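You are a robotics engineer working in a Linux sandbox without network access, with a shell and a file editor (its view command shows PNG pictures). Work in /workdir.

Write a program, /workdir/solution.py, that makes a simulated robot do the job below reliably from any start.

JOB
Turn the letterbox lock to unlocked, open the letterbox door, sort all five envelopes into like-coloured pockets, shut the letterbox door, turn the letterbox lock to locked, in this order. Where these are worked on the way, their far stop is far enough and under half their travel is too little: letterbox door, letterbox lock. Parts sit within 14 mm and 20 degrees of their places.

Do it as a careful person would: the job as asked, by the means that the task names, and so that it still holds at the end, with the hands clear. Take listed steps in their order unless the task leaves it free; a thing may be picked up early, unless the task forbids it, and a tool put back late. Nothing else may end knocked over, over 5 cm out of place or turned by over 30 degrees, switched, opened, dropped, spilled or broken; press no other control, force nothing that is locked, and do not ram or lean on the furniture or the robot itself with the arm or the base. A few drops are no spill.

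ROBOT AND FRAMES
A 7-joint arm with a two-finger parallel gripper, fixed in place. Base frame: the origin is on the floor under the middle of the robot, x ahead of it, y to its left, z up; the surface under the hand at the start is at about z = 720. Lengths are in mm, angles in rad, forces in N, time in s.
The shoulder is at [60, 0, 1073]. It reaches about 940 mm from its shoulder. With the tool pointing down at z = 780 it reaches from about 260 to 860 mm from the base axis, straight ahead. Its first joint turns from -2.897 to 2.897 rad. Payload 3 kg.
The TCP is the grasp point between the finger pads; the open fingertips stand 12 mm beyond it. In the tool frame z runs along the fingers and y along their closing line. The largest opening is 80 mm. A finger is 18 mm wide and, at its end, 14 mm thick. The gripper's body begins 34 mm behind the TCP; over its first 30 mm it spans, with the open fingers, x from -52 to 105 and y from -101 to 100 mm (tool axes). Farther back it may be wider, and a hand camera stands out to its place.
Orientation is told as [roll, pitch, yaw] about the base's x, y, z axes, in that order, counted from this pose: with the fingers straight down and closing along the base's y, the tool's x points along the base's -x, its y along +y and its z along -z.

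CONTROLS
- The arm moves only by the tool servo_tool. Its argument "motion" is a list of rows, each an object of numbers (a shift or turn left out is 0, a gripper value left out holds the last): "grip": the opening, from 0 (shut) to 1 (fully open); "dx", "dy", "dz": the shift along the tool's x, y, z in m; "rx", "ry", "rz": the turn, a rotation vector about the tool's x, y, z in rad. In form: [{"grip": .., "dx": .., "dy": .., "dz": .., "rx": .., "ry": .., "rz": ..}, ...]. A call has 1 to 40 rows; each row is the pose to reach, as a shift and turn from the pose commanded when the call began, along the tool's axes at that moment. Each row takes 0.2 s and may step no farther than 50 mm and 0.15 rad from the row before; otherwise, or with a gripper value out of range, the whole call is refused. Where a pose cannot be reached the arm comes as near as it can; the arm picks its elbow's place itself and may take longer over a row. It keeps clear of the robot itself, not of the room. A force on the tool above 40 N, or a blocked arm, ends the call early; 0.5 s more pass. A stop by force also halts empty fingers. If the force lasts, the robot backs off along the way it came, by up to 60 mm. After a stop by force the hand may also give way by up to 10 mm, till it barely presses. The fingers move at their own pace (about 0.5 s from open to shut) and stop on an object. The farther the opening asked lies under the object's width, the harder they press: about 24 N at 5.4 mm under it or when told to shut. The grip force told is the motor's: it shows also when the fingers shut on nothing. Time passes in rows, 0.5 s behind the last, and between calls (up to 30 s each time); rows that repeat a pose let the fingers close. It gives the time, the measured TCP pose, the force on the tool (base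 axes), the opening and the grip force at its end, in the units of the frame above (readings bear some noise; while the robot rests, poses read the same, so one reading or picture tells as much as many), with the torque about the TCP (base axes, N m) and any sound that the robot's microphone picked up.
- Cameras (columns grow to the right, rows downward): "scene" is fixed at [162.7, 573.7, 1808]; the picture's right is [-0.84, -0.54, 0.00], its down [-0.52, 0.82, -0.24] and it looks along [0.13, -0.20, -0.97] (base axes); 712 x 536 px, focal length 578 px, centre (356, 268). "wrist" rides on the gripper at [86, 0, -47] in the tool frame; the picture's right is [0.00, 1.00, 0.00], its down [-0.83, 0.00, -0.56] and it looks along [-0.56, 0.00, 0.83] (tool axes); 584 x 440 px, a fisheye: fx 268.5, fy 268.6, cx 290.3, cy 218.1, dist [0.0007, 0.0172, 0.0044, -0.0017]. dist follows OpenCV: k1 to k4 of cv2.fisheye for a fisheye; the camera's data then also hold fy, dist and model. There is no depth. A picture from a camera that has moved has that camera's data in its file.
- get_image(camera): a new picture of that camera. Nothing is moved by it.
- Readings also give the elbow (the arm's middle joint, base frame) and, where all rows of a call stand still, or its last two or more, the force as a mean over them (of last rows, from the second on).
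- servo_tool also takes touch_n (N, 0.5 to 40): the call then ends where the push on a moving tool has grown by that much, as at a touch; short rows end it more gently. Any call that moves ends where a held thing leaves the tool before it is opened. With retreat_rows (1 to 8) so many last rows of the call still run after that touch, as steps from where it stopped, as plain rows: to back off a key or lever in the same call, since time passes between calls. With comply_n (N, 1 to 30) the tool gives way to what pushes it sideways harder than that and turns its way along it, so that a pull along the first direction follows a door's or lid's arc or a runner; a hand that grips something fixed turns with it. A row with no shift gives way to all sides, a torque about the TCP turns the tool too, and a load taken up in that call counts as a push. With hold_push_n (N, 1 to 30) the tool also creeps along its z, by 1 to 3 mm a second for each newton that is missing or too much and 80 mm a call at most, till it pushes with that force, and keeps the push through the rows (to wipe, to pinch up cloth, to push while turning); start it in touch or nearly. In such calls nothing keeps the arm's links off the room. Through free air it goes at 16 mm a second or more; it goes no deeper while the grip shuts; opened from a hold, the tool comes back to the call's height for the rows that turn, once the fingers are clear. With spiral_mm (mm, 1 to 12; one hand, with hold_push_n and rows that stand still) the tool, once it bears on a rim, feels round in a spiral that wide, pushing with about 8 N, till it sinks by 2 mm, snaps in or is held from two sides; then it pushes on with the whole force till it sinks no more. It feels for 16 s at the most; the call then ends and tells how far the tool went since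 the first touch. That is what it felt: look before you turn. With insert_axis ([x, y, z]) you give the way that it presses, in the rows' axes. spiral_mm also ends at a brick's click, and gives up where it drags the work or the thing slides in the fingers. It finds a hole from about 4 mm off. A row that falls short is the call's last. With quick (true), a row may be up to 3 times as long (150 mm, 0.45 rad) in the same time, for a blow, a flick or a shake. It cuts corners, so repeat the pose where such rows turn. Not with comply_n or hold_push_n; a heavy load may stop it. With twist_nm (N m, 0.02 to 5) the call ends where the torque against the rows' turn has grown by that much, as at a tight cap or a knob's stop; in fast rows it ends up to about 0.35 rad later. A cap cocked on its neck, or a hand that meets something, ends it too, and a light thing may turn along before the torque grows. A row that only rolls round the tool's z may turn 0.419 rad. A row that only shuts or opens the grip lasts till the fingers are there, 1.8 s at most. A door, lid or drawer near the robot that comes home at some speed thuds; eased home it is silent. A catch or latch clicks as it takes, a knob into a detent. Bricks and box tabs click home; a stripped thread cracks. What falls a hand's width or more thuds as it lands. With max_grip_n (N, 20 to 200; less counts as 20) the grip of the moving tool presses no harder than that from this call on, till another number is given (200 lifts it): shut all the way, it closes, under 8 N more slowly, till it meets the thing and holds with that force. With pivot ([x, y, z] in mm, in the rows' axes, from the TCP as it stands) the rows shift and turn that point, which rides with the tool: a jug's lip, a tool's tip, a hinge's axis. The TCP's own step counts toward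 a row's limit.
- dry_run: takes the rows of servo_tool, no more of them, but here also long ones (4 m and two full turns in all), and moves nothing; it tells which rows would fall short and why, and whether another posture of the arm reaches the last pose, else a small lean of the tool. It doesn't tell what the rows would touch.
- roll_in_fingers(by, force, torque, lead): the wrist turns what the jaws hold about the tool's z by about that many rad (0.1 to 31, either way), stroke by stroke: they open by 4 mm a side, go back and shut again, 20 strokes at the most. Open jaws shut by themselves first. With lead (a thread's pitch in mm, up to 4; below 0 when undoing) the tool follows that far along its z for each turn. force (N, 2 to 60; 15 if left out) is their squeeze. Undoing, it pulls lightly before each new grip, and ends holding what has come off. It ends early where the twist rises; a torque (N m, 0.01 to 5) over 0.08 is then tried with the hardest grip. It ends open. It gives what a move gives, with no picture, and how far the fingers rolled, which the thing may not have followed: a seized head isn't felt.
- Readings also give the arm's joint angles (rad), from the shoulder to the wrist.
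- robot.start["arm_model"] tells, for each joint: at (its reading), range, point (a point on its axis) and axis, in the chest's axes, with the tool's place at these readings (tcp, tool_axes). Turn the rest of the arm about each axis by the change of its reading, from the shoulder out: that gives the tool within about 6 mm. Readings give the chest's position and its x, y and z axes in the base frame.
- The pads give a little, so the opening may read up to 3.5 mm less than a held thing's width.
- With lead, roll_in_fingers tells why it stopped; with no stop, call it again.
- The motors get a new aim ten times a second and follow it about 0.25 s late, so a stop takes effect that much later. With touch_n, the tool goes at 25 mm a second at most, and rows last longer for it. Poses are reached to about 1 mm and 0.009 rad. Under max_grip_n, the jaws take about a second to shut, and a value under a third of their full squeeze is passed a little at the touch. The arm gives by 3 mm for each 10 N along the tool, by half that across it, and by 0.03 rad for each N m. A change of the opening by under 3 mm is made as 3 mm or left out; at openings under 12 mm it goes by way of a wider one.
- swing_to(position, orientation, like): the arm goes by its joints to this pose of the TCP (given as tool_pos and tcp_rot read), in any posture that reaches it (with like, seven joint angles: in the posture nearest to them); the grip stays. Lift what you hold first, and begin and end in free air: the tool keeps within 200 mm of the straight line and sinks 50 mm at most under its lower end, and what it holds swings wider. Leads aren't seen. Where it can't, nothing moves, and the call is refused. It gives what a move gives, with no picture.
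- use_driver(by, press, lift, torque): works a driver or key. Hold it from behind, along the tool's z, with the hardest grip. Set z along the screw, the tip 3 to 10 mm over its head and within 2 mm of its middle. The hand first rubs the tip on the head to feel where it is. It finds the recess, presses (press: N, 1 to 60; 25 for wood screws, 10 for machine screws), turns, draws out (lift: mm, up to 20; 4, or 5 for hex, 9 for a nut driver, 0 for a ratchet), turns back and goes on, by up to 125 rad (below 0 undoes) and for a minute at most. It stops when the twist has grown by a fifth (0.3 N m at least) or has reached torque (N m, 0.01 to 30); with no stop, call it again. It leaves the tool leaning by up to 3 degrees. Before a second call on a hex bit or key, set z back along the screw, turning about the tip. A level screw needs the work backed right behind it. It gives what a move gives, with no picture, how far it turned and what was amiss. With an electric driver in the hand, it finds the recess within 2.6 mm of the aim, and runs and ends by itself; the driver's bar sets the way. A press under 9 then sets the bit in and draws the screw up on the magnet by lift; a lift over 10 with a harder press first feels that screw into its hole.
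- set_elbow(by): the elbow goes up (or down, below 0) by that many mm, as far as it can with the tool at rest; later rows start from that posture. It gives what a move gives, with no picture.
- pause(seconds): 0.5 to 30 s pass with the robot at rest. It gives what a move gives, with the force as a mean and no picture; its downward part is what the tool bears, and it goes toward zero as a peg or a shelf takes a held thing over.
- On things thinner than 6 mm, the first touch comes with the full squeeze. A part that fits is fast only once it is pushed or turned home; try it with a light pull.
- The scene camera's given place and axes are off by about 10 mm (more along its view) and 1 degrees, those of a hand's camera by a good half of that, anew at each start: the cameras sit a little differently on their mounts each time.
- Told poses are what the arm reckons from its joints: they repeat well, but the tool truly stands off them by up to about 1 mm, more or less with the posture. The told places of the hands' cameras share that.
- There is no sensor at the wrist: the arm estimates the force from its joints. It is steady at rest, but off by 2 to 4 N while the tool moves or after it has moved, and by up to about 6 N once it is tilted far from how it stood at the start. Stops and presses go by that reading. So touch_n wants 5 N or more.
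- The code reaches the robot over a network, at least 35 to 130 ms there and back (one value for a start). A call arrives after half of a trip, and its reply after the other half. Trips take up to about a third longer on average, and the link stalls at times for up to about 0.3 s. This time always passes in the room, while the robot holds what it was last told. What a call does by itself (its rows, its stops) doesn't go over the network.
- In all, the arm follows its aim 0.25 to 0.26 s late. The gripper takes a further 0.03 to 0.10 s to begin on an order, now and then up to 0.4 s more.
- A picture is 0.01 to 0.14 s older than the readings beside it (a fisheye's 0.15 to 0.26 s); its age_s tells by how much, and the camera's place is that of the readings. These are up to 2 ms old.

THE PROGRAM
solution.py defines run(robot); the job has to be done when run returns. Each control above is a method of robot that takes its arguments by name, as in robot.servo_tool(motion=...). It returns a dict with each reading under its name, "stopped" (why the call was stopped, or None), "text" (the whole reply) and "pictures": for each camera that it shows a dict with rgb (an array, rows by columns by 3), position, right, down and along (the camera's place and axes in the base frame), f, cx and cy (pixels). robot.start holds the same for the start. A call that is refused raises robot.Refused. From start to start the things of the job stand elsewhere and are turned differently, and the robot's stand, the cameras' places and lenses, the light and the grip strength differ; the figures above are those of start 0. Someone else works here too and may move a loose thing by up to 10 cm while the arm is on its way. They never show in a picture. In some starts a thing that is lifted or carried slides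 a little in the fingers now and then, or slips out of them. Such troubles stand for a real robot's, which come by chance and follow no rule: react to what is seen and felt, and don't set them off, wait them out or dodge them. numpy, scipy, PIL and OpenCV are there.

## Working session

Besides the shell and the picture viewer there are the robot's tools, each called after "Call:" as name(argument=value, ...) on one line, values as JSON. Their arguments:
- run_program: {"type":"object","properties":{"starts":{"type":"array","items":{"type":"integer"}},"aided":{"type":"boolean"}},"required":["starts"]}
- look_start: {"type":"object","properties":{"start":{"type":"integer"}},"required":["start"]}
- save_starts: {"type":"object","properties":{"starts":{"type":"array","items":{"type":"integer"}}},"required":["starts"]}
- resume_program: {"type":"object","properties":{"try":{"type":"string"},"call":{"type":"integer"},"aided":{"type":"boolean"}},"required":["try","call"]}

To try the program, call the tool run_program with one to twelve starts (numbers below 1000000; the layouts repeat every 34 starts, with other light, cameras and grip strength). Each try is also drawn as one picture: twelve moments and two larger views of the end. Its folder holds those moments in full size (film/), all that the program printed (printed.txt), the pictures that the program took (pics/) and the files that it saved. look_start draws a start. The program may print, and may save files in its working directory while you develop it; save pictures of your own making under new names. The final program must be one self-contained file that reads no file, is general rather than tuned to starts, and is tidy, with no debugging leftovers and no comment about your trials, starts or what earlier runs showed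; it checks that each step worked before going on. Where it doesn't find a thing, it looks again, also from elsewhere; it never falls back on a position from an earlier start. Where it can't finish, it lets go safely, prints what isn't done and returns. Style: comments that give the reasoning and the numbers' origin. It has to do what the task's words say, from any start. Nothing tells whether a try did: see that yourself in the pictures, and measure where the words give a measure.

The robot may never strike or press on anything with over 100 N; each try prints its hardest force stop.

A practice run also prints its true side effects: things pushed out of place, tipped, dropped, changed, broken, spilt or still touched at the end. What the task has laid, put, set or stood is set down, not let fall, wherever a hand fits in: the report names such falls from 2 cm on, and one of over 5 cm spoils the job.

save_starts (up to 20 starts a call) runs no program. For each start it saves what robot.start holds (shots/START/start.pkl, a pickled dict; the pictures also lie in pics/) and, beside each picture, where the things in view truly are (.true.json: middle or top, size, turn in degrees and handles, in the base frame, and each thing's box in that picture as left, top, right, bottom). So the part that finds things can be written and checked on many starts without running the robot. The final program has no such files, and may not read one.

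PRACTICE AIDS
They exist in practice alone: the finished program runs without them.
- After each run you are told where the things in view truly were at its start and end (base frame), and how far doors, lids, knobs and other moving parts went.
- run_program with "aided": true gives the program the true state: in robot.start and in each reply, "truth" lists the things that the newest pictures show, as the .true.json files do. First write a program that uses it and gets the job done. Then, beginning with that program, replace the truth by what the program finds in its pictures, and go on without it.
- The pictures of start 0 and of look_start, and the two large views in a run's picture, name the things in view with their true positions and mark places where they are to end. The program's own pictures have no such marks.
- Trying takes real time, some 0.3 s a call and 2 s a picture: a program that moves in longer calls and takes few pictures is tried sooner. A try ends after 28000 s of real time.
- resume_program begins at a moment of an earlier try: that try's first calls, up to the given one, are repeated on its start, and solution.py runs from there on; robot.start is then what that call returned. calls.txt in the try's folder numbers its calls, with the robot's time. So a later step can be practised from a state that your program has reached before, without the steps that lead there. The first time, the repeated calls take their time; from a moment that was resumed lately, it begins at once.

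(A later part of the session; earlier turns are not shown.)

```bash
cd /workdir/dev; cat src/f_strokes.py
```

```text
# ------------------------------------------------------------------ strokes of the hand

AJAR = 30.0                       # so far open, the door's top edge is clear of the box
SLANTS = (45, 51, 38, 56, 32)     # of the fingers to the key's axis


def key_grip(slant, angle):
    """The hand on the key's bow. A level hand would strain the wrist, so it comes slantwise in the
    bow's plane, and stands 7 mm off the bow's middle to keep the fingers' corners off the door."""
    stand_off = 7 + 0.8 * max(0, slant - 51)
    return turn('y', angle, KEY) @ hand((KEY[0], KEY[1] - stand_off, KEY[2]), -slant, 0, -90)


def key_stroke(slant, start, end):
    """Turns the key. It is overturned by its play and then eased back, so that nothing is wound
    up when the fingers let go. The cam only passes behind the frame if the door is quite shut,
    so the hand leans on the door by 1.5 mm while it locks."""
    beyond = end + np.sign(end - start) * KEY_PLAY
    press = shift(y=1.5 * (end < start))
    turning = [press @ key_grip(slant, a) for a in np.linspace(start, beyond, 18)]
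    grips = [key_grip(slant, start)] + turning + [key_grip(slant, end)]
    return [drawn_back(grips[0], 70)] + grips + [drawn_back(grips[-1], 60)]


def pull_stroke(slant, door, key):
    """Pulls the door ajar by the key, which stays in the lock while that is unlocked."""
    arc = [door_frame(a) @ key_grip(slant, key) for a in np.linspace(door, AJAR, 8)]
    return [drawn_back(arc[0], 70)] + arc + [drawn_back(arc[-1], 60)]


def push_stroke(start, end, flip, tilt):
    """Swings the door with the shut fingers against its top edge. They come down 9 degrees behind
    it. Tilt leans the hand about the edge that touches, where the arm can't reach upright."""
    edge, side, lead = ((70, -36, 256), -27, -9) if end > start else ((70, -50, 278), -59, 9)

    def at(angle):
        return (door_frame(angle) @ turn('x', -tilt * np.clip((angle - 20) / 70, 0, 1), edge)
                @ shift(70, side, 268) @ turn('z', 90 + flip) @ turn('x', 180))

    arc = [at(a) for a in np.linspace(start + lead, end, 24)]
    off = at(end + lead / 2)
    return [drawn_back(arc[0], 70)] + arc + [off, drawn_back(off, 70)]


# The gripper's body is wider than the doorway, so the letter can't be gripped where it stands.
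# One open finger slides it to the left by its edge, hooks it with the step behind its pad and
# pulls it over. The poses (position, yaw, pitch, roll) are those that leave the most room, 4 mm
# or more, between the outlines of the hand and the box.
SLIDE = [((73.3, -17.3, 99.0), -26, 38, -98), ((48.1, -15.8, 99.4), -22, 42, -85),
         ((31.8, -15.6, 102.0), -16, 47, -75), ((18.6, -16.0, 107.1), -8, 51, -66)]
HOOK = [((21.9, -9.3, 99.4), -2, 52, -63), ((14.7, -9.9, 99.7), 4, 52, -60)]
PULL = [((13.5, -33.0, 104.1), 6, 43, -59), ((13.1, -55.3, 103.4), 10, 36, -57),
        ((2.7, -63.9, 103.9), 16, 36, -49), ((-8.4, -73.1, 104.5), 23, 36, -40),
        ((-10.6, -82.9, 104.0), 28, 36, -34), ((-8.5, -89.5, 101.3), 32, 36, -33)]
UNHOOK = [((14.6, -116.6, 121.0), 34, 36, -33), ((46.3, -163.5, 162.2), 34, 36, -33)]


def hook_stroke():
    """Its parts with their paces. The pull is brisk, or the letter creeps off the pad."""
    slide, hook, pull, unhook = ([hand(*row) for row in rows] for rows in (SLIDE, HOOK, PULL, UNHOOK))
    way_in = [shift(-8) @ drawn_back(slide[0], 130), shift(-6) @ drawn_back(slide[0], 16)]
    return [(way_in, 10), ([drawn_back(slide[0], 12)] + slide, 4), (hook, 4), (pull, 8), (unhook[:1], 5),
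            (unhook[1:], 10)]


# The hand in the letter's frame, 11 mm in from both edges of its top right corner.
PINCH = shift(-11, -11, 0) @ turn('z', 62) @ turn('y', -90) @ turn('z', -90)
# The way out past the door's edge and over the sill: the hand's shift, the letter's slew and lean.
WITHDRAW = [((15, -10, 2), 34, 48), ((30, -20, 4), 33, 44), ((34, -36, 8), 25, 37),
            ((38, -55, 14), 14, 31), ((40, -80, 18), 6, 30), ((40, -105, 34), 6, 32)]


def pinch_stroke(letter, end):
    """The way to the tipped letter's corner, and the way out with it. In line with the letter the
    hand would meet the box's roof, so it comes 33 degrees off and the paper bends."""
    at = turn('z', -2, letter[:3, 3]) @ letter @ shift(0, -7, 1) @ turn('x', 33) @ shift(z=-2) @ PINCH
    way_out = [letter_frame(at[:3, 3] + by, slew, lean) @ shift(11, 11, 0) @ PINCH
               for by, slew, lean in WITHDRAW + [(end, 6, 32)]]
    return [shift(5, -15) @ drawn_back(at, 80), drawn_back(at, 35), at], way_out


def edge_grip(along, depth, tilt):
    """The hand on an envelope's top edge, in the frame of that edge's middle."""
    return shift(along, 0, -depth) @ turn('y', -tilt) @ turn('x', 180)


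def letter_grip(tilt):
    """PINCH, with the letter lying on a long edge, is a tilt of 62."""
    return edge_grip(11 - LETTER[0] / 2, 11, tilt)


def envelope_outline(size, held):
    return carry(inv(held) @ turn('x', 90), outline(-size[0] / 2, size[0] / 2, -size[1], 0))


def steepening_stroke(tilt):
    """Rests the letter's far corner on the frame's origin and turns the hand upright about the
    pads. The letter starts dipped by 12 degrees, so that only this corner touches."""
    def at(u):
        return (shift(-5 * u, 0, 3 * u) @ turn('y', 12 * (1 - u)) @ shift(-LETTER[0] / 2, 0, LETTER[1])
                @ letter_grip(62 + (tilt - 62) * u))

    turning = [at(u) for u in np.linspace(0, 1, 8)]
    return [raised(turning[0], 130)] + turning + [raised(turning[-1], 130)]


def pocket_stroke(colour, held, flip, lean, short):
    """Puts an envelope into its pocket, which is only 8 mm longer than the letter: the far corner
    dips in first, well short of the pocket's end, and goes up to that end; then the near corner
    follows. The envelope leans as it will rest, so that the hand clears the others; short keeps
    its near end that much off the floor, where the hand has no room lower down."""
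    length, height = size_of(colour)

    def at(forward, sunk, dip):
        middle = max(sunk, 0) / 2    # leaning about this point, it keeps off both walls alike
        return (shift(0, POCKET_Y[colour], POCKET_RIM[colour] - middle) @ turn('x', -lean) @ turn('z', flip)
                @ shift(forward, 0, middle - sunk) @ turn('y', dip, (length / 2, 0, 0)) @ shift(z=height) @ held)

    ahead = min((POCKET_LENGTH - length) / 2, 6)
    deepest = min(POCKET_DEPTH + 2, (POCKET_WIDTH - 3) / np.tan(np.radians(abs(lean))))
    down = at(-short / 8, deepest, np.degrees(short / length))
    return [at(-12, -86, 6), at(-12, -12, 6), at(-12, 14, 6), at(ahead, 14, 6), at(ahead, 14, 0),
            at(0, 22, 0), down, drawn_back(down, 110)]
```

```bash
cd /workdir/dev; cat src/g_job.py
```

```text
# ------------------------------------------------------------------ the job

# Where to look from: for the whole desk azimuth and pitch, for the letterbox a pose of the hand.
DESK_VIEWS = ((50, 72), (10, 78), (30, 90), (70, 72), (-20, 78), (35, 62))
FRONT_VIEWS = (((10, -170, 245), 0, 52, 0), ((70, -165, 245), 25, 52, 0), ((20, -220, 290), 5, 52, 0))
# The calibration needs the door seen with the wrist turned every way.
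DOOR_VIEWS = (((90, -150, 240), 35, 52, 0), ((20, -170, 250), -20, 45, -75), ((0, -140, 230), 0, 50, -40),
              ((-90, -150, 240), -35, 52, 0), ((0, -140, 230), 0, 50, 40), ((-20, -170, 250), 20, 45, 75),
              ((0, -200, 270), 0, 38, 180))
# Ratings that count as a find: above what chance gives in a search of the whole desk, or nearby.
FOUND = {BOX: 0.82, RACK: 0.8, STAND: 0.72}
SEEN = {BOX: 0.52, RACK: 0.36, STAND: 0.36}
LETTER_TILTS = (20, 0, 35, 48)


class Job:
    def __init__(self, robot):
        self.robot, self.arm = robot, Arm(robot)
        self.mount = np.eye(4)           # from the wrist camera's told pose to its true one
        self.at = {}                     # the frames of the letterbox, the rack and the stand
        self.door, self.key = 0.0, LOCKED
        self.letter = LETTER_AT_BACK     # in the letterbox's frame
        self.untaken = list(POCKETS)     # envelopes that are still in the stand or the letterbox
        self.in_rack = []
        self.side = None                 # the way that the envelopes are to lean in the rack
        self.held = None                 # the hand in the frame of the held envelope's top edge

    # -------------------------------------------------------------- getting about

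    def obstacles(self, *worked):
        """With things to be worked on named, the hand or its fingers may come close to those."""
        def near(name, part):
            return part if name in worked else NONE

        box, rack, stand = self.at[BOX], self.at[RACK], self.at[STAND]
        out = [block(shift(), (-2000, -2000, 0), (2000, 2000, TABLE + (0 if worked else 50)),
                     FINGERS if worked else NONE),    # on the way, stay above small things on the desk
               block(box, (-108, -50, 0), (108, 50, BOX_TOP), near(BOX, FLANGE)),
               block(rack, (-128, -86, 0), (128, 86, 10), near(RACK, FINGERS)),
               block(stand, (-118, -58, 0), (118, 58, STAND_TOP), near(STAND, FINGERS))]
        if 'door' not in worked:    # its leaf, the hood behind its slot, and its lock
            out += [block(box @ door_frame(self.door), low, high, near(BOX, FLANGE)) for low, high in (
                ((-92, -50, 14), (92, -39, 278)), ((-92, -50, 245), (92, -24, 278)), ((47, -74, 100), (71, -20, 155)))]
        for colour, y, rim in zip(POCKETS, POCKET_Y.values(), POCKET_RIM.values()):
            out.append(block(rack, (-124, y - 10, 0), (124, y + 10, rim), near(RACK, FINGERS)))
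            if colour in self.in_rack:
                out.append(block(rack @ shift(0, y, rim - POCKET_DEPTH / 2) @ turn('x', -11 * self.side), (-115, -4, 0),
                                 (115, 4, size_of(colour)[1] - POCKET_DEPTH / 2), near(RACK, FINGERS)))
        for colour in self.untaken:
            out.append(block(stand @ card_in_slot(colour), (-111, -3, -CARD[1]), (111, 3, 0), near(STAND, FINGERS))
                       if colour in SLOTS else
                       block(box @ self.letter, (-LETTER[1], -LETTER[0], -2), (0, 0, 2), near(BOX, FLANGE)))
        return out

    def enter(self, name, strokes, *worked, enough=3.5):
        """Goes to the start of the best of these strokes, given in a thing's frame; gives its index."""
        _, i, q = self.arm.choose([self.at[name] @ np.array(s) for s in strokes], self.obstacles(*worked), enough)
        if q is None:
            raise Trouble('the %s is out of reach' % name)
        self.arm.travel(q, self.obstacles())
        return i

    def move(self, name, poses, step, **options):
        return self.arm.move(self.at[name] @ np.array(poses), step, **options)

    # -------------------------------------------------------------- looking

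    def look(self):
        """The arm follows 0.26 s late and a picture is up to 0.26 s old, hence the pause."""
        self.arm.reply = self.robot.pause(seconds=0.7)
        view = View(self.robot.get_image(camera='wrist')['pictures']['wrist'], self.arm.joints)
        view.pose = self.arm.error @ view.told @ self.mount
        return view

    def looks(self, name):
        if name == BOX:
            return door_front_looks() if self.door < 60 else open_box_looks()
        return rack_looks() if name == RACK else stand_looks([c for c in SLOTS if c in self.untaken])

    def survey(self):
        """Finds the three things anywhere on the desk, from above the tallest of them."""
        arm = self.arm
        arm.move([raised(arm.pose, max(0, TABLE + BOX_TOP + 140 - arm.pose[2, 3]))])
        low = [block(shift(), (-2000, -2000, 0), (2000, 2000, TABLE + BOX_TOP + 18))]
        best = dict.fromkeys(FOUND, 0)
        for n, (azimuth, pitch) in enumerate(DESK_VIEWS):
            q = arm.choose([[turn('z', azimuth - 90) @ hand((0, 400, 1200), 0, pitch, 0)]], low, 0)[2]
            if q is None:
                continue
            arm.travel(q, low)
            view = self.look()
            for name in best:
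                frame, rating = fit([view], self.looks(name)[0], on_table(550, 300, 0), (350, 550, 0, 0, 0, 180), 150000)
                if rating > best[name]:
                    self.at[name], best[name] = frame, rating
            missing = [name for name in best if best[name] < FOUND[name]]
            if n and not missing:
                return
        raise Trouble('not found: the ' + ', the '.join(missing))

    def calibrate(self):
        """The camera is told to within 8 mm only, and the strokes on the letterbox need 2."""
        arm = self.arm
        arm.grip(80)
        views = []
        for pose in FRONT_VIEWS[:1] + DOOR_VIEWS:
            q = arm.choose([[self.at[BOX] @ hand(*pose)]], self.obstacles(), 0)[2]
            if q is not None:
                arm.travel(q, self.obstacles())
                views.append(self.look())
                if len(views) == 1:
                    self.at[BOX] = fit(views, self.looks(BOX)[0], self.at[BOX], (120, 120, 0, 0, 0, 30), 30000)[0]
        self.mount, arm.offsets, box, misfit = calibration(views, self.at[BOX])
        for view in views:
            view.pose = arm_error(view.joints, arm.offsets)[0] @ view.told @ self.mount
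        self.at[BOX], rating = fit(views, self.looks(BOX)[1], box, (25, 0, 4, 0, 0, 0), 1000)
        if misfit > 0.5 or rating < SEEN[BOX]:
            raise Trouble('the pictures of the letterbox door disagree')

    def find_things(self):
        self.survey()
        self.calibrate()
        self.locate(RACK)
        self.locate(STAND)

    def measure(self, name, *views):
        """Corrects a thing's frame by these pictures; gives by how much its ends have moved."""
        was = self.at[name]
        by_panel = name == BOX and self.door < 60
        frame, rating = track(views, self.looks(name), was @ door_frame(self.door * by_panel), 3 * (name == BOX))
        if rating < SEEN[name]:
            raise Trouble('the %s is not seen' % name)
        if by_panel:
            # With the hinge where it was, a panel at another angle is the door's doing, not the box's.
            angle = yaw_of(inv(frame) @ was)
            if np.linalg.norm(carry(frame, HINGE) - carry(was, HINGE)) < 8 and abs(angle - self.door) > 4:
                self.door = max(angle, 0.0)
            frame = frame @ door_frame(-self.door)
        self.at[name] = frame
        ends = grid((-110, 110), 0, 0)
        return np.linalg.norm(carry(frame, ends) - carry(was, ends), axis=1).max()

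    def confirm(self, name, *views):
        """The last look before a stroke. A thing that has been moved needs a new plan."""
        if self.measure(name, *views) > 15:
            raise Trouble('the %s has been moved' % name)

    def locate(self, name):
        """Measures a thing from where it is seen best, or else from elsewhere; gives the picture."""
        if name == BOX:
            places = [[door_frame(self.door * (self.door < 60)) @ hand(*pose)] for pose in FRONT_VIEWS]
        else:
            height = 380 if len(self.arm.load) else 280
            places = [[turn('z', yaw + flip) @ hand((0, -back, height), 0, pitch, 0)
                       for pitch, back in ((90, 30), (75, 80), (60, 130)) for flip in (0, 180)] for yaw in (90, 50, 130)]
        if not len(self.arm.load):
            self.arm.grip(80)    # open fingers hide least
        for poses in places:
            q = self.arm.choose([[self.at[name] @ T] for T in poses], self.obstacles(), 3.6)[2]
            if q is not None:
                self.arm.travel(q, self.obstacles())
                view = self.look()
                with suppress(Trouble):
                    self.measure(name, view)
                    return view
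        raise Trouble('the %s is not seen' % name)

    # -------------------------------------------------------------- key and door

    def see_key(self):
        """From in front of the key: measures the door by its panel, and the key's angle."""
        self.arm.grip(80)
        view = self.look()
        self.confirm(BOX, view)
        home = self.at[BOX] @ door_frame(self.door) @ shift(*KEY)
        key, rating = fit([view], key_looks(), home @ turn('y', 45), (3, 3, 3, 0, 70, 0))
        if rating < 0.6:
            raise Trouble('the key is not seen in its place')
        normal = (inv(home) @ key)[:3, 2]
        self.key = np.degrees(np.arctan2(normal[0], normal[2]))

    def work_key(self, stroke):
        self.arm.grip(24)
        self.move(BOX, stroke[:2], 8)
        self.arm.grip(0)
        if not 3 < self.arm.opening < 9:    # the bow is 6 thick, and the pads give a little
            raise Trouble('the fingers did not get the key by its faces')
        self.move(BOX, stroke[2:-1], 5)
        self.arm.grip(24)
        self.move(BOX, stroke[-1:], 8)

    def set_lock(self, target):
        """In one stroke or, where the wrist runs out of travel, in two."""
        for _ in range(5):
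            self.locate(BOX)
            if abs(self.key - target) < 6:
                return
            if self.door > 0:
                self.swing_door(0)
            ends = (target, 45) if abs(target - self.key) > 70 else (target,)
            options = [(slant, end) for end in ends for slant in SLANTS]
            slant, end = options[self.enter(BOX, [key_stroke(s, self.key, e) for s, e in options], BOX, enough=3.3)]
            self.see_key()
            self.work_key(key_stroke(slant, self.key, end))
            self.see_key()
        raise Trouble('the key stays at %.0f degrees' % self.key)

    def open_door(self):
        if self.door < AJAR - 10:
            slant = SLANTS[self.enter(BOX, [pull_stroke(s, self.door, self.key) for s in SLANTS], BOX, enough=3.3)]
            self.see_key()
            self.work_key(pull_stroke(slant, self.door, self.key))
            self.door = AJAR
            self.see_key()
            if self.door < AJAR - 10:
                raise Trouble('the door did not follow the key')
        self.swing_door(DOOR_STOP)

    def swing_door(self, target):
        """Pushes the door to one of its stops, aiming a degree past it, and sees that it is there."""
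        for _ in range(3):
            end = target + np.sign(target - self.door)
            strokes = [push_stroke(self.door, end, flip, tilt) for tilt in (0, 10, 20) for flip in (0, 180)]
            self.arm.grip(0)
            stroke = strokes[self.enter(BOX, strokes, BOX, 'door')]
            self.move(BOX, stroke[:2], 12)
            self.move(BOX, stroke[2:-4], 8)
            self.move(BOX, stroke[-4:-1], 3)    # eased home
            self.move(BOX, stroke[-1:], 20)
            self.door = target
            view = self.locate(BOX)
            if target:
                door, rating = fit([view], door_back_looks(), self.at[BOX] @ door_frame(90), (0, 0, 0, 0, 0, 25), 300, HINGE)
                if rating < 0.33:
                    raise Trouble('the open door is not seen')
                self.door = yaw_of(inv(door) @ self.at[BOX])
            if abs(self.door - target) < 3:
                self.door = target
                return
        raise Trouble('the door stays at %.0f degrees' % self.door)

    # -------------------------------------------------------------- taking the envelopes

    def check_hold(self, colour):
        """The letter is so thin that the pads' give can hide it from the reading of the opening."""
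        looks = line(grid((0, 10), 0, (18, 24, 30)), 12 * Y, 0.6 * COLOURS[colour])
        if self.arm.opening < 0.1 and fit([self.look()], looks, self.arm.pose, (0, 3, 0, 6, 0, 0), 200)[1] < 0.7:
            self.arm.load = ()
            raise Trouble('it is not in the fingers')

    def take_card(self, colour):
        arm = self.arm

        def strokes(card, held):
            return [[drawn_back(T, 140), drawn_back(T, 30), T, drawn_back(T, 40), drawn_back(T, 150)]
                    for T in (card @ held, card @ turn('z', 180) @ held)]

        # By the middle of its top edge, unless the arm reaches the slot or the pocket badly so.
        best, held = 0, None
        for along in (0, -45, 45, -85, 85):
            grip = edge_grip(along, 8, 0)
            merit = min(arm.choose(strokes(self.at[STAND] @ card_in_slot(colour), grip), self.obstacles(STAND), 3.6)[0],
                        self.best_way_in(colour, [grip])[0]) - abs(along) / 200
            if merit > best:
                best, held = merit, grip
            if merit > 3:
                break
        if held is None:
            raise Trouble('its slot or its pocket is out of reach')
        arm.grip(18)    # leaves 8 mm to this card and as much to the next ones
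        which = self.enter(STAND, strokes(card_in_slot(colour), held), STAND, enough=9)
        view = self.look()
        self.confirm(STAND, view)
        card, rating = fit([view], card_looks(colour), self.at[STAND] @ card_in_slot(colour), (0, 0, 0, 16, 0, 1),
                           500, (0, 0, CARD_PIVOT - CARD_TOP))
        if rating < 0.5:
            raise Trouble('it is not seen in its slot')
        stroke = strokes(card, held)[which]
        arm.move(stroke[:2], 20)
        if arm.move(stroke[2:3], 5, touch_n=10):
            raise Trouble('the fingers came down on something')
        arm.grip(0)
        self.check_hold(colour)
        arm.move(stroke[3:4], 8)
        arm.move(stroke[4:], 20)
        self.check_hold(colour)
        self.untaken.remove(colour)
        self.held, arm.load = held, envelope_outline(CARD, held)

    def see_letter(self, *views):
        """Measures the letter in the box; gives whether it is tipped."""
        fits = [fit(views, letter_looks(), self.at[BOX] @ T, spread, 6000, (-LETTER[1] / 2, -LETTER[0] / 2, 0))
                for T, spread in ((LETTER_AT_BACK, (45, 5, 10, 5, 8, 4)), (LETTER_TIPPED, (12, 5, 10, 6, 8, 4)))]
        letter, rating = max(fits, key=lambda found: found[1])
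        if rating < 0.5:
            raise Trouble('it is not seen standing in the letterbox')
        self.letter = inv(self.at[BOX]) @ letter
        return letter is fits[1][0]

    def take_letter(self):
        arm = self.arm
        views = [self.locate(BOX)]
        if not self.see_letter(*views):
            parts = hook_stroke()
            self.enter(BOX, [[T for poses, _ in parts for T in poses]], BOX)
            self.confirm(BOX, views[0], self.look())
            self.letter = LETTER_TIPPED
            for poses, step in parts:
                self.move(BOX, poses, step)
            views = [self.look(), self.locate(BOX)]
            if not self.see_letter(*views):
                raise Trouble('it has fallen back')
        ends = ((80, -140, 130), (120, -135, 150), (60, -140, 60))
        end = ends[self.enter(BOX, [sum(pinch_stroke(self.letter, end), []) for end in ends], BOX, enough=3.3)]
        if not self.see_letter(*views, self.look()):
            raise Trouble('it has fallen back')
        way_in, way_out = pinch_stroke(self.letter, end)
        arm.grip(64)    # any wider, and the outer finger meets the door
        self.move(BOX, way_in[:2], 10)
        self.move(BOX, way_in[2:], 4)
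        arm.grip(14)
        arm.grip(0)
        self.move(BOX, way_out[:5], 6)
        self.move(BOX, way_out[5:], 15)
        self.check_hold('brown')
        self.untaken.remove('brown')
        self.held = None
        arm.load = envelope_outline(LETTER, letter_grip(62))

    def steepen_grip(self):
        """Held as it comes out of the box, the letter would bring the hand down on the rack."""
        arm = self.arm
        load, arm.load = arm.load, ()
        try:
            tilt = LETTER_TILTS[self.best_way_in('brown', [letter_grip(t) for t in LETTER_TILTS])[1] or 0]
            # The corner rests between two slots of the empty stand, which gives the wrist room.
            strokes = [turn('z', yaw) @ shift(30, 0, STAND_TOP) @ np.array(steepening_stroke(tilt))
                       for yaw in (20, 160, -20, -160, 50, 130, -50, -130)]
            _, i, q = arm.choose([self.at[STAND] @ s for s in strokes], self.obstacles('desk'), 3.6)
        finally:
            arm.load = load
        if q is None:
            raise Trouble('the stand is out of reach')
        arm.travel(q, self.obstacles())
        self.confirm(STAND, self.look())
        stroke = strokes[i]
        self.move(STAND, [stroke[0], raised(stroke[1], 25)], 15)
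        self.move(STAND, stroke[1:-1], 5)
        self.held, arm.load = letter_grip(tilt), envelope_outline(LETTER, letter_grip(tilt))
        self.move(STAND, stroke[-1:], 12)

    # -------------------------------------------------------------- into the rack

    def best_way_in(self, colour, grips):
        """The merit, the grip's index and the last arguments of pocket_stroke that suit the arm best."""
        best = (0, None, None)
        for short in (0, 16, 32):
            ways = [(flip, self.side * lean, short) for lean in (7, 10, 12.5) for flip in (0, 180)]
            for n, held in enumerate(grips):
                strokes = [self.at[RACK] @ np.array(pocket_stroke(colour, held, *way)) for way in ways]
                merit, i, _ = self.arm.choose(strokes, self.obstacles(RACK), 3.4)
                if merit - short / 40 > best[0]:
                    best = (merit - short / 40, n, ways[i])
                if merit > 3.4:
                    break
            if best[0] > 2.2:
                break
        return best

    def choose_side(self):
        """All envelopes lean the same way: the one that leaves the letter, which is last, most room."""
        self.in_rack, merits = list(SLOTS), {}
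        for self.side in (-1, 1):
            merits[self.side] = self.best_way_in('brown', [letter_grip(t) for t in LETTER_TILTS])[0]
            if merits[self.side] > 2.6:
                break
        self.in_rack, self.side = [], max(merits, key=merits.get)

    def place(self, colour):
        arm = self.arm
        way = self.best_way_in(colour, [self.held])[2]
        if way is None:
            raise Trouble('its pocket is out of reach')
        stroke = pocket_stroke(colour, self.held, *way)
        self.enter(RACK, [stroke], RACK)
        # The envelope hides much of the rack, so this picture only tells whether that has been moved.
        frame, rating = track([self.look()], self.looks(RACK), self.at[RACK])
        if rating > SEEN[RACK] and apart(frame, self.at[RACK])[0] > 15:
            self.locate(RACK)
            raise Trouble('the rack has been moved')
        self.check_hold(colour)
        # If it catches on an end of the pocket, it has slid in the fingers: try it either way along.
        for along in (0, 7, -7):
            poses = self.at[RACK] @ shift(along * np.cos(np.radians(way[0]))) @ np.array(stroke)
            arm.move(poses[1:2], 15)
            if not arm.move(poses[2:-2], 4, touch_n=10):
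                arm.move(poses[-2:-1], 4, touch_n=8)
            if arm.pose[2, 3] < poses[-2][2, 3] + 12:
                break
            self.lift(45)
        else:
            raise Trouble('it does not go into its pocket')
        arm.load = ()
        self.in_rack.append(colour)
        arm.grip(10)    # no wider, or the fingers push the envelopes beside it
        arm.move([drawn_back(arm.pose, 30)], 8)
        arm.move(poses[-1:], 25)

    def in_pocket(self, colour):
        """Seen from above, the far top corner of a sorted envelope stands out past its pocket's end."""
        view = self.locate(RACK)
        length, height = size_of(colour)
        far = -np.sign((inv(self.at[RACK]) @ view.pose)[0, 3])
        looks = line(grid(far * (length / 2 - np.array([3, 7, 11, 15])), 0, height - POCKET_DEPTH / 2 - np.array([2, 6])),
                     8 * Y, 0.6 * COLOURS[colour])
        middle = self.at[RACK] @ shift(0, POCKET_Y[colour], POCKET_RIM[colour] - POCKET_DEPTH / 2)
        return fit([view], looks, middle @ turn('x', -5 * self.side), (5, 0, 0, 10, 0, 0), 300)[1] > 0.55

    def sort(self, colour):
        """Goes on from wherever an earlier attempt has left this envelope."""
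        if self.side is None:
            self.choose_side()
        if colour in self.untaken:
            self.take_card(colour) if colour in SLOTS else self.take_letter()
        if len(self.arm.load):
            if self.held is None:
                self.steepen_grip()
            self.place(colour)
        if not self.in_pocket(colour):
            raise Trouble('it is not seen in its pocket')

    # -------------------------------------------------------------- when a step fails

    def lift(self, by):
        """Takes the held envelope up in its own plane, which is square to the tool's y."""
        normal = self.arm.pose[:3, 1]
        self.arm.move([shift(*by * (Z - normal[2] * normal)) @ self.arm.pose], 8)

    def back_off(self):
        """Gets the hand out into free air, the way its fingers point."""
        arm = self.arm
        if not len(arm.load) and arm.opening < 20:
            arm.grip(arm.opening + 12)
        for _ in range(3):
            if len(self.at) < 3 or clearance(arm.joints, self.obstacles(), arm.load)[0, 1:-2].min() > 20:
                return
            self.lift(45) if len(arm.load) else arm.move([drawn_back(arm.pose, 45)], 8)

    def put_down(self):
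        """Lowers an envelope that can't be sorted till it touches, and only then lets go."""
        arm = self.arm
        if len(arm.load):
            arm.move([raised(arm.pose, TABLE - carry(arm.pose, arm.load)[:, 2].min())], 5, touch_n=6)
            arm.load = ()
            self.back_off()

    def attempt(self, step, *arguments):
        """Gives None once the step has worked, or else what went wrong the last time."""
        for _ in range(4):
            try:
                return step(*arguments)
            except (Trouble, self.robot.Refused) as trouble:
                reason = str(trouble)
            with suppress(Trouble, self.robot.Refused):
                self.back_off()
        with suppress(Trouble, self.robot.Refused):
            self.put_down()
        return reason


def run(robot):
    job = Job(robot)
    # The pockets are filled from the low side up, so that each envelope leans over ones already in.
    # The letter is last, because it needs the empty stand to be turned on.
    steps = [('find the things', job.find_things), ('unlock the letterbox', job.set_lock, UNLOCKED),
             ('open the door', job.open_door)]
    steps += [('sort the %s envelope' % colour, job.sort, colour) for colour in POCKETS[1:] + POCKETS[:1]]
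    steps += [('shut the door', job.swing_door, 0), ('lock the letterbox', job.set_lock, LOCKED)]
    for n, (what, step, *arguments) in enumerate(steps):
        reason = job.attempt(step, *arguments)
        if reason:
            print('Not done: %s (%s).' % (what, reason))
            # One envelope gone astray holds up nothing else, unless it is still in the door's way.
            if step != job.sort or arguments == ['brown'] and 'brown' in job.untaken:
                print('Not begun: %s.' % (', '.join(later[0] for later in steps[n + 1:]) or 'nothing'))
                return
```

```bash
cd /workdir/dev; cat src/e1_view.py src/e2_looks.py src/z_debug.py; cat build.sh; cat rep.py; cat lib.py; cat y7.py
```

```text
# ------------------------------------------------------------------ pictures

FIELD = 1.05    # rad from its axis, up to which the fisheye's round picture is clean
LIGHT, RED, YELLOW = X, Y, Z = np.eye(3)


class View:
    """A picture, with the camera's told pose and the arm's joints when it was taken."""

    def __init__(self, picture, joints):
        self.joints = joints
        self.pose = shift(*picture['position'])
        self.pose[:3, :3] = np.c_[picture['right'], picture['down'], picture['along']]
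        self.told = self.pose
        self.focal = np.float32([picture['f'], picture.get('fy', picture['f'])])
        self.centre = np.float32([picture['cx'], picture['cy']])
        self.dist = picture.get('dist')
        self.rgb = np.asarray(picture['rgb'], np.float32)
        # Lightness, redness and yellowness as logarithms: differences between two spots then
        # depend neither on the exposure nor on the colour cast.
        r, g, b = np.log(cv2.GaussianBlur(self.rgb, (0, 0), 0.6) + 8).transpose(2, 0, 1)
        self.tones = np.dstack([(r + g + b) / 3, r - g, (r + g) / 2 - b])

    def project(self, p):
        """Pixels of points in the camera's own axes; far off the picture if they are not in view."""
        off_axis = np.hypot(p[..., :1], p[..., 1:2]) + 1e-6
        angle = np.arctan2(off_axis, p[..., 2:])
        bent = np.tan(angle) if self.dist is None else angle * np.polyval(np.float32([*self.dist[::-1], 1]), angle ** 2)
        return np.where(angle < FIELD, p[..., :2] * (bent / off_axis) * self.focal + self.centre, -9).astype(np.float32)

    def sample(self, poses, points):
        """The tones at a thing's points, for each of many poses of it; nan where not in view."""
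        local = (inv(self.pose) @ poses).astype(np.float32)
        p = np.float32(points) @ local[:, :3, :3].transpose(0, 2, 1) + local[:, None, :3, 3]
        return cv2.remap(self.tones, self.project(p), None, cv2.INTER_LINEAR, borderValue=(np.nan,) * 3)

    def flatten(self, frame, xs, ys):
        """The picture as it lies on the x-y plane of a frame: a row for each y, a column for each x."""
        x, y = np.meshgrid(xs, ys)
        pixels = self.project(carry(inv(self.pose) @ frame, np.stack([x, y, 0 * x], -1)))
        return cv2.remap(self.rgb, pixels, None, cv2.INTER_CUBIC)


def upright(y):
    """The plane at this y of a thing's frame, with its x along x and its y along z."""
    return shift(y=y) @ turn('x', 90)


def calibration(views, box):
    """How the wrist camera really sits on the hand and how far off the joints' zeros are: the
    values for which the details of the door's painted panel fall on the same spots in all views.
    Also gives the letterbox's pose with the door's plane corrected, and the misfit that is left."""
    xs, zs = np.arange(-75, 75, 0.4), np.arange(35, 247, 0.4)
    panel = box @ upright(PANEL_Y)
    sift, found = cv2.SIFT_create(contrastThreshold=0.02), []
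    for view in views:
        grey = cv2.normalize(view.flatten(panel, xs, zs).mean(2), None, 0, 255, cv2.NORM_MINMAX, cv2.CV_8U)
        keys, looks = sift.detectAndCompute(grey, None)
        spots = np.array([(*k.pt, 0) for k in keys]).reshape(-1, 3) * 0.4 + (xs[0], zs[0], 0)
        found.append((spots, looks, carry(inv(view.pose) @ panel, spots)))
    matches = []    # for each detail seen twice: the two views and the rays in their cameras' axes
    for i, j in zip(*np.triu_indices(len(views), 1)):
        (spots_i, looks_i, rays_i), (spots_j, looks_j, rays_j) = found[i], found[j]
        if min(len(spots_i), len(spots_j)) < 2:
            continue
        for best, second in cv2.BFMatcher().knnMatch(looks_i, looks_j, 2):
            a, b = best.queryIdx, best.trainIdx
            if (best.distance < 0.7 * second.distance and np.linalg.norm(spots_i[a] - spots_j[b]) < 30
                    and np.linalg.norm(spots_i[a, :2] - KEY[::2]) > 25):    # the key stands out of the plane
                matches.append(((i, j), (rays_i[a], rays_j[b])))
    if len(matches) < 200:
        raise Trouble('too little of the letterbox door is seen')
    which, rays = map(np.array, zip(*matches))
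    joints, told = np.array([v.joints for v in views]), np.array([v.told for v in views])

    def unpack(v):
        # An offset of the first or the last joint can't be told from a shift of the box or the camera.
        return twist(v[:6]), np.radians([0, *v[6:11], 0]), box @ shift(y=v[11]) @ turn('z', v[12])

    def misfit(v):
        mount, offsets, moved = unpack(v)
        eyes = (inv(moved @ upright(PANEL_Y)) @ arm_error(joints, offsets) @ told @ mount)[which]
        d = np.einsum('nkij,nkj->nki', eyes[..., :3, :3], rays)
        spots = eyes[..., :2, 3] - d[..., :2] * eyes[..., 2:3, 3] / d[..., 2:]
        return np.r_[(spots[:, 0] - spots[:, 1]).ravel(), 0.03 * v[:6], 3 * v[6:11]]

    v = np.zeros(13)
    for scale in (3, 0.3):
        result = least_squares(misfit, v, loss='soft_l1', f_scale=scale)
        v = result.x
    return *unpack(v), np.median(np.abs(result.fun))


def probes(spots, others, contrast):
    """Tests for a thing's looks. Each compares a spot with another, given in the thing's frame. It
    is met if the first differs from the second by about contrast or more, in lightness or in hue."""
    return np.concatenate(np.broadcast_arrays(spots, others, contrast), -1, dtype=np.float32).reshape(-1, 9)


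def rate(views, looks, poses):
    """How well a thing's looks are met at each of these poses: near 1 if fully, 0 by chance."""
    points, contrast = np.vstack([looks[:, :3], looks[:, 3:6]]), looks[:, 6:]
    size = np.linalg.norm(contrast, axis=1)
    heeded = np.where(contrast[:, :1] != 0, LIGHT, RED + YELLOW).astype(np.float32)
    total = np.zeros(len(poses))
    for view in views:
        for i in range(0, len(poses), 2000):
            d = np.subtract(*np.split(view.sample(poses[i:i + 2000], points), 2, 1)) * heeded
            met = np.einsum('npk,pk->np', d, contrast) / size / np.sqrt(np.einsum('npk,npk->np', d, d) + size ** 2 / 6)
            total[i:i + 2000] += np.nan_to_num(met).mean(1)
    return total / len(views)


def fit(views, looks, frame, spread, tries=3000, about=(0, 0, 0)):
    """The pose near frame at which a thing's looks are met best, and its rating. Spread is how far
    to search along the frame's axes and round them, about the given point. The best tries are
    bred on in ever smaller steps."""
    rng = np.random.default_rng(0)
    frame, back = frame @ shift(*about), inv(shift(*about))
    spread = np.float32(spread)
    v = rng.uniform(-1, 1, (tries, 6)) * spread
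    step = spread / tries ** (1 / np.count_nonzero(spread))
    for keep in (tries // 100 + 30, 40, 30, 20, 15, 10, 10, 10, 10, 1):
        rating = rate(views, looks, frame @ twist(v) @ back)
        best = v[np.argsort(-rating)[:keep]]
        v = np.vstack([best, np.clip(np.repeat(best, 15, 0) + rng.normal(0, 1, (15 * keep, 6)) * step, -spread, spread)])
        step *= 0.72
    return frame @ twist(best[0]) @ back, rating.max()


def grid(xs, ys, zs):
    return np.stack(np.meshgrid(xs, ys, zs, indexing='ij'), -1).reshape(-1, 3)


def track(views, looks, frame, rise=0):
    """Where a thing stands that was at frame when it was last seen, and the rating of that. It may
    have been moved by up to 10 cm since, so that is tried too, and believed if it fits clearly better.
    With rise, its height is fitted too, which takes up the arm's own error in this posture."""
    coarse, fine = looks
    frame = on_table(*frame[:2, 3], yaw_of(frame))
    elsewhere, _ = fit(views, coarse, frame, (120, 120, 0, 0, 0, 30), 30000)
    near = (fit(views, fine, T, (20, 14, 0, 0, 0, 5), 5000)[0] for T in (frame, elsewhere))
    stay, move = (fit(views, fine, T, (5, 5, rise, 0, 0, 3)) for T in near)
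    return move if move[1] > stay[1] + 0.03 else stay

# ------------------------------------------------------------------ how the things look

# Tones against the grey of the desk and the letterbox, as measured in the wrist camera's pictures.
COLOURS = dict(zip(POCKETS, np.array([(0, 0.2, 0.43), (0, 0.67, 0.42), (0, 0.2, -0.25), (0, 0.41, 0.76),
                                      (0, -0.45, -0.2)])))
WOOD = np.array([0, 0.28, 0.5])


def edge(points, inward, contrast, gaps):
    """Probes across an edge. Narrow gaps make a fit exact; wide ones lead to it from afar."""
    return np.vstack([probes(points + gap * inward, points - gap * inward, contrast) for gap in gaps])


def line(points, across, contrast):
    """Probes for a thin line that differs from what lies on either side of it."""
    return np.vstack([probes(points, points + side * across, contrast) for side in (-1, 1)])


def moved(looks, T):
    return np.c_[carry(T, looks[:, :3]), carry(T, looks[:, 3:6]), looks[:, 6:]]


# A thing's looks come in pairs: coarse ones to find it by, and fine ones to measure it by.

def door_front_looks():
    """The painted panel. Coarse: its patches of colour against blank spots (x, z, x, z, contrast).
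    Fine: the strokes of its lettering, its dots and the gap round the door."""
    patches = [(x, 177, 0.6 * x, 201, c) for x in (-48, -15, 13, 44) for c in (-0.25 * LIGHT, (0, -0.1, 0.06))]
    patches += [(x, z, blank, 100, 0.35 * YELLOW) for x, z, blank in                    # bouquet
                ((-3, 135, -52), (20, 135, 52), (-20, 115, -52), (3, 110, 52))]
    patches += [(-60, 235, -25, 230, 0.2 * YELLOW), (60, 235, 25, 230, 0.2 * YELLOW),   # twigs
                (-49, 209, -25, 210, -0.2 * YELLOW), (0, 82, 35, 70, (0, -0.08, 0.1)),  # butterfly, stems
                (60, 137, 55, 105, -LIGHT), (60, 137, 60, 205, -LIGHT),                 # key
                (-35, 268, -25, 225, -LIGHT), (35, 268, 25, 225, -LIGHT)]               # letter slot
    strokes = grid((-48.6, -24.2, -17.2, -7.3, 5.6, 12.6, 22.6, 37.3, 46, 53.6), PANEL_Y, 169.5)
    blobs = np.insert([(-56, 170), (-42.7, 182.5), (-33.3, 172), (-23.6, 184.8)], 1, PANEL_Y, 1)
    dots = np.vstack([grid(np.linspace(-59.2, -20.2, 5), PANEL_Y, 54), grid(np.linspace(30.4, 59.4, 4), PANEL_Y, 45)])
    coarse = np.vstack([probes((x, PANEL_Y, z), (u, PANEL_Y, v), c) for x, z, u, v, c in patches])
    return coarse, np.vstack([coarse, coarse, line(strokes, 3 * X, -1.5 * LIGHT), line(dots, 3 * X, -0.3 * LIGHT),
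                              line(blobs, 3 * X, -1.5 * LIGHT), line(blobs, 3 * Z, -1.5 * LIGHT),
                              line(grid((-46, -43, -40), PANEL_Y, 165.8), 3 * Z, -1.5 * LIGHT),
                              line(grid((-90.5, 90.5), -50, np.arange(50, 240, 30)), 2 * X, -0.6 * LIGHT)])


def door_back_looks():
    """The lock's light cam, the door's dark foot and the light strip along its free edge."""
    return np.vstack([line(grid(59, -31, (108, 120, 132)), 10 * X, 0.2 * LIGHT),
                      edge(grid(np.arange(-40, 81, 30), -39.5, 18), Z, -0.4 * LIGHT, (2, 6)),
                      edge(grid(76.5, -39.5, np.arange(50, 231, 45)), X, 0.2 * LIGHT, (2,))])


def open_box_looks():
    """Light metal rails against the shade behind or below them, and two screw holes in the back wall."""
    def rails(gap):
        heights, widths = np.arange(60, 250, 30), np.arange(-60, 61, 30)
        return np.vstack([edge(grid(-90, 37, heights), -X, 0.25 * LIGHT, (gap,)),
                          edge(grid(90, 37, heights), X, 0.25 * LIGHT, (gap,)),
                          edge(grid(91.5, -50, heights - 30), X, 0.2 * LIGHT, (gap,)),
                          edge(grid(widths, -50, 277), Z, 0.6 * LIGHT, (gap,)),
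                          line(grid(widths, -50, 13), 7 * Z, 0.25 * LIGHT),
                          probes(grid(97, -50, (13, 283)), grid(85, -50, (13, 283)), -0.3 * LIGHT)])

    holes = grid((-70.3, 70.3), 47, 196)
    return rails(4), np.vstack([rails(1.7), line(holes, 5 * X, LIGHT), line(holes, 5 * Z, LIGHT)])


def key_looks():
    """The black bow about its own middle: dark within its faces and its rim, lighter beyond them."""
    angles = np.radians(np.arange(0, 360, 30))
    ring = np.c_[np.cos(angles), np.sin(angles), 0 * angles]
    return np.vstack([probes(ring * 10.5 + side * 1.8 * Z, ring * 12.5 + side * 4.2 * Z, -LIGHT) for side in (-1, 1)])


def stripes(spots, tones, beyond):
    """Coarse looks of a row of coloured strips, each given by three spots along it: every strip
    against the next one, and its outer spots against the desk beyond its ends."""
    tones = 0.8 * np.array(tones)[:, None]
    looks = np.vstack([probes(spots[1:], spots[:-1], np.diff(tones, axis=0)),
                       probes(spots[:, ::2], spots[:, ::2] * (0, 1, 1) + grid((-beyond, beyond), 0, 0), tones)])
    return looks[looks[:, 6:].any(1)]


def rack_looks():
    """Fine: the rims, which catch more light than what lies below them on either side."""
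    coarse = stripes(np.array([grid((-110, 0, 110), POCKET_Y[c], POCKET_RIM[c]) for c in POCKETS]),
                     [COLOURS[c] for c in POCKETS], 143)
    fine = [coarse]
    for colour, y, z in zip(POCKETS, POCKET_Y.values(), POCKET_RIM.values()):
        fine.append(line(grid(np.linspace(-100, 100, 5), (y - 8.5, y + 8.5), z), 3.5 * Y, 0.7 * LIGHT))
        for end in (-1, 1):
            spots = grid(end * 120.5, (y - 4, y + 4), z)
            fine += [probes(spots, spots - end * 4 * X, 0.7 * LIGHT), probes(spots, spots + end * 4 * X, COLOURS[colour])]
    return coarse, np.vstack(fine)


def card_looks(colour):
    """A standing card about the middle of its top edge, against wood or desk."""
    contrast = 0.8 * (COLOURS[colour] - WOOD / 2)
    top = grid(np.linspace(-100, 100, 6), 0, -1)
    return np.vstack([line(top, 2.5 * Y, contrast), line(top, 7 * Y, contrast)] + [
        probes(grid(end * (CARD[0] / 2 - 4), 0, (-2, -10)), grid(end * (CARD[0] / 2 + 4), 0, (2, -10)), contrast)
        for end in (-1, 1)])


def stand_looks(cards):
    """The wooden block with the cards that are still in it and the dark slots of the others."""
    spots, tones = [], []
    fine = [edge(grid(end * 118, (-32, 0, 32), STAND_TOP), -end * X, WOOD, (2, 8)) for end in (-1, 1)]
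    fine += [edge(grid((-80, 0, 80), side * 58, STAND_TOP), -side * Y, WOOD, (2, 8)) for side in (-1, 1)]
    for colour, y in SLOT_Y.items():
        if colour in cards:
            spots.append(carry(card_in_slot(colour), grid((-95, 0, 70), 0, -12)))    # clear of the stamp
            tones.append(COLOURS[colour])
            fine.append(moved(card_looks(colour), card_in_slot(colour)))
        else:
            spots.append(grid((-100, 0, 100), y * 0.85, STAND_TOP))
            tones.append(WOOD)
            fine.append(line(grid((-90, -30, 30, 90), y, STAND_TOP), 4 * Y, -0.7 * LIGHT))
    sides = probes(grid((-70, 70), (-40, 40), STAND_TOP), grid((-70, 70), (-80, 80), STAND_TOP), WOOD)
    coarse = stripes(np.array(spots), tones, 135)
    return coarse if len(cards) == 4 else np.vstack([coarse, sides]), np.vstack(fine)


def letter_looks():
    """The brown letter in the frame of letter_frame, by its top edge and its long edges."""
    down = np.arange(-15, -190, -25)
    return np.vstack([edge(grid(np.arange(-10, -120, -20), 0, 0), -Y, 0.35 * YELLOW, (1.5, 5)),
                      edge(grid(0, down, 0), -X, 0.35 * YELLOW, (1.5, 5, 15)),
                      edge(grid(-LETTER[1], down[::2], 0), X, 0.35 * YELLOW, (1.5, 5))])


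# ---------------- debug wrapper (practice only)
import pickle,sys,time,traceback
TRUTH={};N=[0];J=[None]
np.set_printoptions(precision=1,suppress=True,linewidth=200)
def log(*a): print(*a,file=open('log.txt','a'))
def _upd(r):
    tr=r.get('truth')
    if tr:
        for t in (tr['things'] if isinstance(tr,dict) else tr): TRUTH[t['name']]=t
def caller(k=2):
    return '.'.join(f.name for f in traceback.extract_stack() if f.name not in('caller','attempt','run','w','_look','<module>','<lambda>','_run','sort','find_things') and 'solution' in f.filename)
def state():
    t=TRUTH;b=t.get('letterbox',{})
    return f"t{J[0].arm.reply['time_s']:.0f} op{J[0].arm.opening} box{b.get('centre')} {b.get('yaw')} {b.get('tilt')} door {t.get('letterbox door',{}).get('now')} lock {t.get('letterbox lock',{}).get('now')}"
class Spy:
    def __init__(s,r): s.r=r;s.start=r.start;s.Refused=r.Refused;_upd(r.start)
    def __getattr__(s,n):
        def f(**k):
            try: r=getattr(s.r,n)(**k)
            except s.r.Refused as e: log('REFUSED',n,str(e)[:150]);raise
            _upd(r)
            if r.get('stopped'): log('STOP',caller(),r['stopped'][:100],r.get('wrist_force'),r.get('tool_pos'))
            if r.get('sound'): log('SOUND',caller(),r['sound'])
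            if n=='get_image': s.pic=dict(r['pictures'][k['camera']])
            return r
        return f
_lk=Job.look
def _look(s):
    v=_lk(s);p=s.robot.pic;tag=caller().replace('.','-').replace('_','');im=p.pop('rgb');n=f'v{N[0]:02d}_{tag}_wrist';N[0]+=1
    p.update(T=s.arm.told,q=s.arm.joints,opening=s.arm.opening,truth=dict(TRUTH),pose=v.pose,at=dict(s.at),hand=s.arm.pose,door=s.door,untaken=list(s.untaken),side=s.side)
    cv2.imwrite(n+'.png',im[...,::-1]);pickle.dump(p,open(n+'.pkl','wb'));log('look',n[:-6],state());return v
Job.look=_look
LAST=[0]
_fit=fit
def fit(*a,**k):
    r=_fit(*a,**k);LAST[0]=r[1]
    if sys._getframe(1).f_code.co_name not in('track','<genexpr>','<listcomp>'): log('  fit',sys._getframe(1).f_code.co_name,round(r[1],2))
    return r
_track=track
def track(*a,**k):
    r=_track(*a,**k);LAST[0]=r[1]
    if sys._getframe(1).f_code.co_name=='place': log('  placetrack',round(r[1],2),np.round(apart(r[0],a[2]),1))
    return r
def terr(s,name):
    b=TRUTH.get({BOX:'letterbox',RACK:'sorting rack',STAND:'letter stand'}[name])
    if not b or name not in s.at: return ''
    D=inv(on_table(*b['centre'][:2],b['yaw']))@s.at[name];return f'err{D[:3,3]} {yaw_of(D):.1f}'
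def lerr(s):
    e=TRUTH.get('brown envelope')
    if not e: return ''
    return f"corner{s.letter[:3,3]} err{(inv(s.at[BOX]@s.letter@shift(-60,-115))@[*e['centre'],1])[:3]} tilt {e['tilt']} lean {np.degrees(np.arcsin(-s.letter[2,2])):.1f} slew {np.degrees(np.arctan2(-s.letter[0,2],-s.letter[1,2])):.1f}"
def wrap(name,after):
    f=getattr(Job,name)
    def w(s,*a,**k):
        try: r=f(s,*a,**k)
        except Trouble as e:
            if not getattr(e,'said',0): e.said=1;log('TROUBLE',caller(),name,e,round(LAST[0],2));print('TROUBLE',caller(),name,e,round(LAST[0],2))
            raise
        if after: log('  '+name,after(s,r,*a))
        return r
    setattr(Job,name,w)
wrap('measure',lambda s,r,n,*a:f'{n} q{LAST[0]:.2f} moved {r:.1f} {terr(s,n)} door {s.door:.1f}')
wrap('survey',lambda s,r:[terr(s,n) for n in s.at])
wrap('calibrate',lambda s,r:f'{terr(s,BOX)} mount{s.mount[:3,3]} offs{np.degrees(s.arm.offsets)*10}')
wrap('see_key',lambda s,r:f'key {s.key:.1f}')
wrap('see_letter',lambda s,r,*a:f'{r} {lerr(s)}')
wrap('work_key',lambda s,r,*a:state());wrap('swing_door',lambda s,r,*a:state());wrap('choose_side',lambda s,r:s.side)
wrap('enter',lambda s,r,*a:f'{caller()} {r}')
for n in 'set_lock open_door take_card take_letter steepen_grip place sort locate confirm check_hold back_off put_down'.split(): wrap(n,None)
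_bw=Job.best_way_in
def bw(s,*a):
    r=_bw(s,*a)
    if sys._getframe(1).f_code.co_name!='take_card': log('  way',a[0],round(r[0],1),r[1:])
    return r
Job.best_way_in=bw
_in=Job.__init__
def init(s,robot): J[0]=s;_in(s,robot)
Job.__init__=init
_run=run
def run(robot):
    t=time.process_time();_run(Spy(robot));log('END',state(),'cpu',round(time.process_time()-t))
#!/bin/bash
# build.sh [debug]
cd /workdir/dev/src; cat a_base.py b_plan.py c_arm.py d_things.py e1_view.py e2_looks.py f_strokes.py g_job.py ${1:+z_debug.py} > /workdir/solution.py
python -m py_compile /workdir/solution.py
"""compact report of run folders"""
import sys,glob,re,numpy as np
for d in sorted(sum((glob.glob(f'/workdir/runs/{a}*') for a in sys.argv[1:]),[])):
    try: L=open(d+'/log.txt').read().split('\n')
    except OSError: print(d,'no log');continue
    def nums(l): return [float(x) for x in re.findall(r'-?\d+\.?\d*',l)]
    o=d.split('/')[-1]
    for n in('letterbox','rack','stand'):
        M=[nums(l) for l in L if l.startswith('  measure '+n)];E=np.array([m[2:6] for m in M if len(m)==7])
        if M: o+=f' |{n[:3]} q{min(m[0] for m in M):.2f} mv{max(m[1] for m in M[1:] or M):.0f}'+(f' e{np.abs(E).max(0).round(1).tolist()}'.replace(' ','').replace('e',' e') if len(E) else '')
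    for k in('see_key','take_card','in_pocket','swing_door'):
        q=[nums(l)[0] for l in L if l.startswith('  fit '+k)]
        if q: o+=f' {k[-4:]}{min(q):.2f}'
    o+=' keys '+' '.join(l.split()[-1] for l in L if l.startswith('  see_key'))
    print(o)
    print('    ',*[re.sub(r'\s+',' ',l.strip())[:130] for l in L if l.startswith(('  calibrate','END'))],*[re.sub(r'\s+',' ',l[17:]) for l in L if l.startswith('  see_letter True')][-1:],sep=' | ')
    for l in L:
        if l.startswith(('TROUBLE','STOP','REFUSED','SOUND')): print('    ',l[:170])
import sys,glob,pickle,time,os
for f in 'a_base b_plan c_arm d_things e1_view e2_looks f_strokes g_job'.split(): exec(open(f'/workdir/dev/src/{f}.py').read())
from mont import mont
np.set_printoptions(precision=1,suppress=True,linewidth=200)
def load(f):
    p=pickle.load(open(f,'rb'));p['rgb']=cv2.imread(f[:-3]+'png')[...,::-1];p['tag']=f.split('/')[-1].split('_')[1];p['file']=f;return p
def pics(run,tag='*',cam='wrist'): return [load(f) for f in sorted(glob.glob(f'/workdir/runs/{run}/v*_{tag}_{cam}.pkl'))]
def true(p,name):
    b=p['truth'][name];return on_table(*b['centre'][:2],b['yaw'])
RUNS=sorted({f.split('/')[3] for f in glob.glob('/workdir/runs/0*/v0[89]_door6_wrist.pkl')})
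def save(name,ims,cols,scale=1):
    h=max(i.shape[0] for i in ims);w=max(i.shape[1] for i in ims);ims=[np.pad(np.clip(i,0,255).astype(np.uint8) if i.ndim==3 else np.clip(i,0,255).astype(np.uint8)[...,None].repeat(3,2),((0,h-i.shape[0]+2),(0,w-i.shape[1]+2),(0,0))) for i in ims]
    ims+=[0*ims[0]]*(-len(ims)%cols);o=np.vstack([np.hstack(ims[i:i+cols]) for i in range(0,len(ims),cols)])
    cv2.imwrite('/workdir/dev/'+name,cv2.resize(o[...,::-1],None,fx=scale,fy=scale,interpolation=cv2.INTER_AREA if scale<1 else cv2.INTER_CUBIC))
def ticks(im,xs,ys,step=10,gain=1):
    im=np.clip(im*gain,0,255).astype(np.uint8).copy();o=im.copy()
    for vals,ax in((xs,0),(ys,1)):
        for u in range(int(np.ceil(min(vals)/step))*step,int(max(vals))+1,step):
            c=int(round((u-vals[0])/(vals[1]-vals[0])));cv2.line(o,*(((c,0),(c,9999)) if ax==0 else((0,c),(9999,c))),(255,255,0) if u%(5*step)==0 else(0,255,255),1)
            if u%(2*step)==0:
                for I in(im,o): cv2.putText(I,str(u),(c-8,im.shape[0]-3) if ax==0 else(0,c+4),0,.35,(255,0,0),1)
    return cv2.addWeighted(im,.78,o,.22,0)
CAL=pickle.load(open('/workdir/dev/cal.pkl','rb')) if os.path.exists('/workdir/dev/cal.pkl') else {}
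def view(p,cal=True):
    v=View(p,p['q']);v.p=p
    if 'pose' in p: v.pose=p['pose'];return v
    if cal: m,o=CAL[p['file'].split('/')[3]];v.pose=arm_error(p['q'],o)[0]@v.told@m
    return v
def px(v,T,pts): return v.project(carry(inv(v.pose)@T,pts))
exec(open('lib.py').read())
ims=[]
for a in sys.argv[1:]:
    r,ns=a.split(':')
    for n in ns.split(','):
        p=load(glob.glob(f'/workdir/runs/{r}/v{int(n):02d}_*.pkl')[0]);im=p['rgb'].copy();cv2.putText(im,r[9:]+' '+n+' '+p['tag'][-22:],(5,20),0,.7,(255,255,0),2);ims.append(im)
save('m1.png',ims,4,0.75)
```

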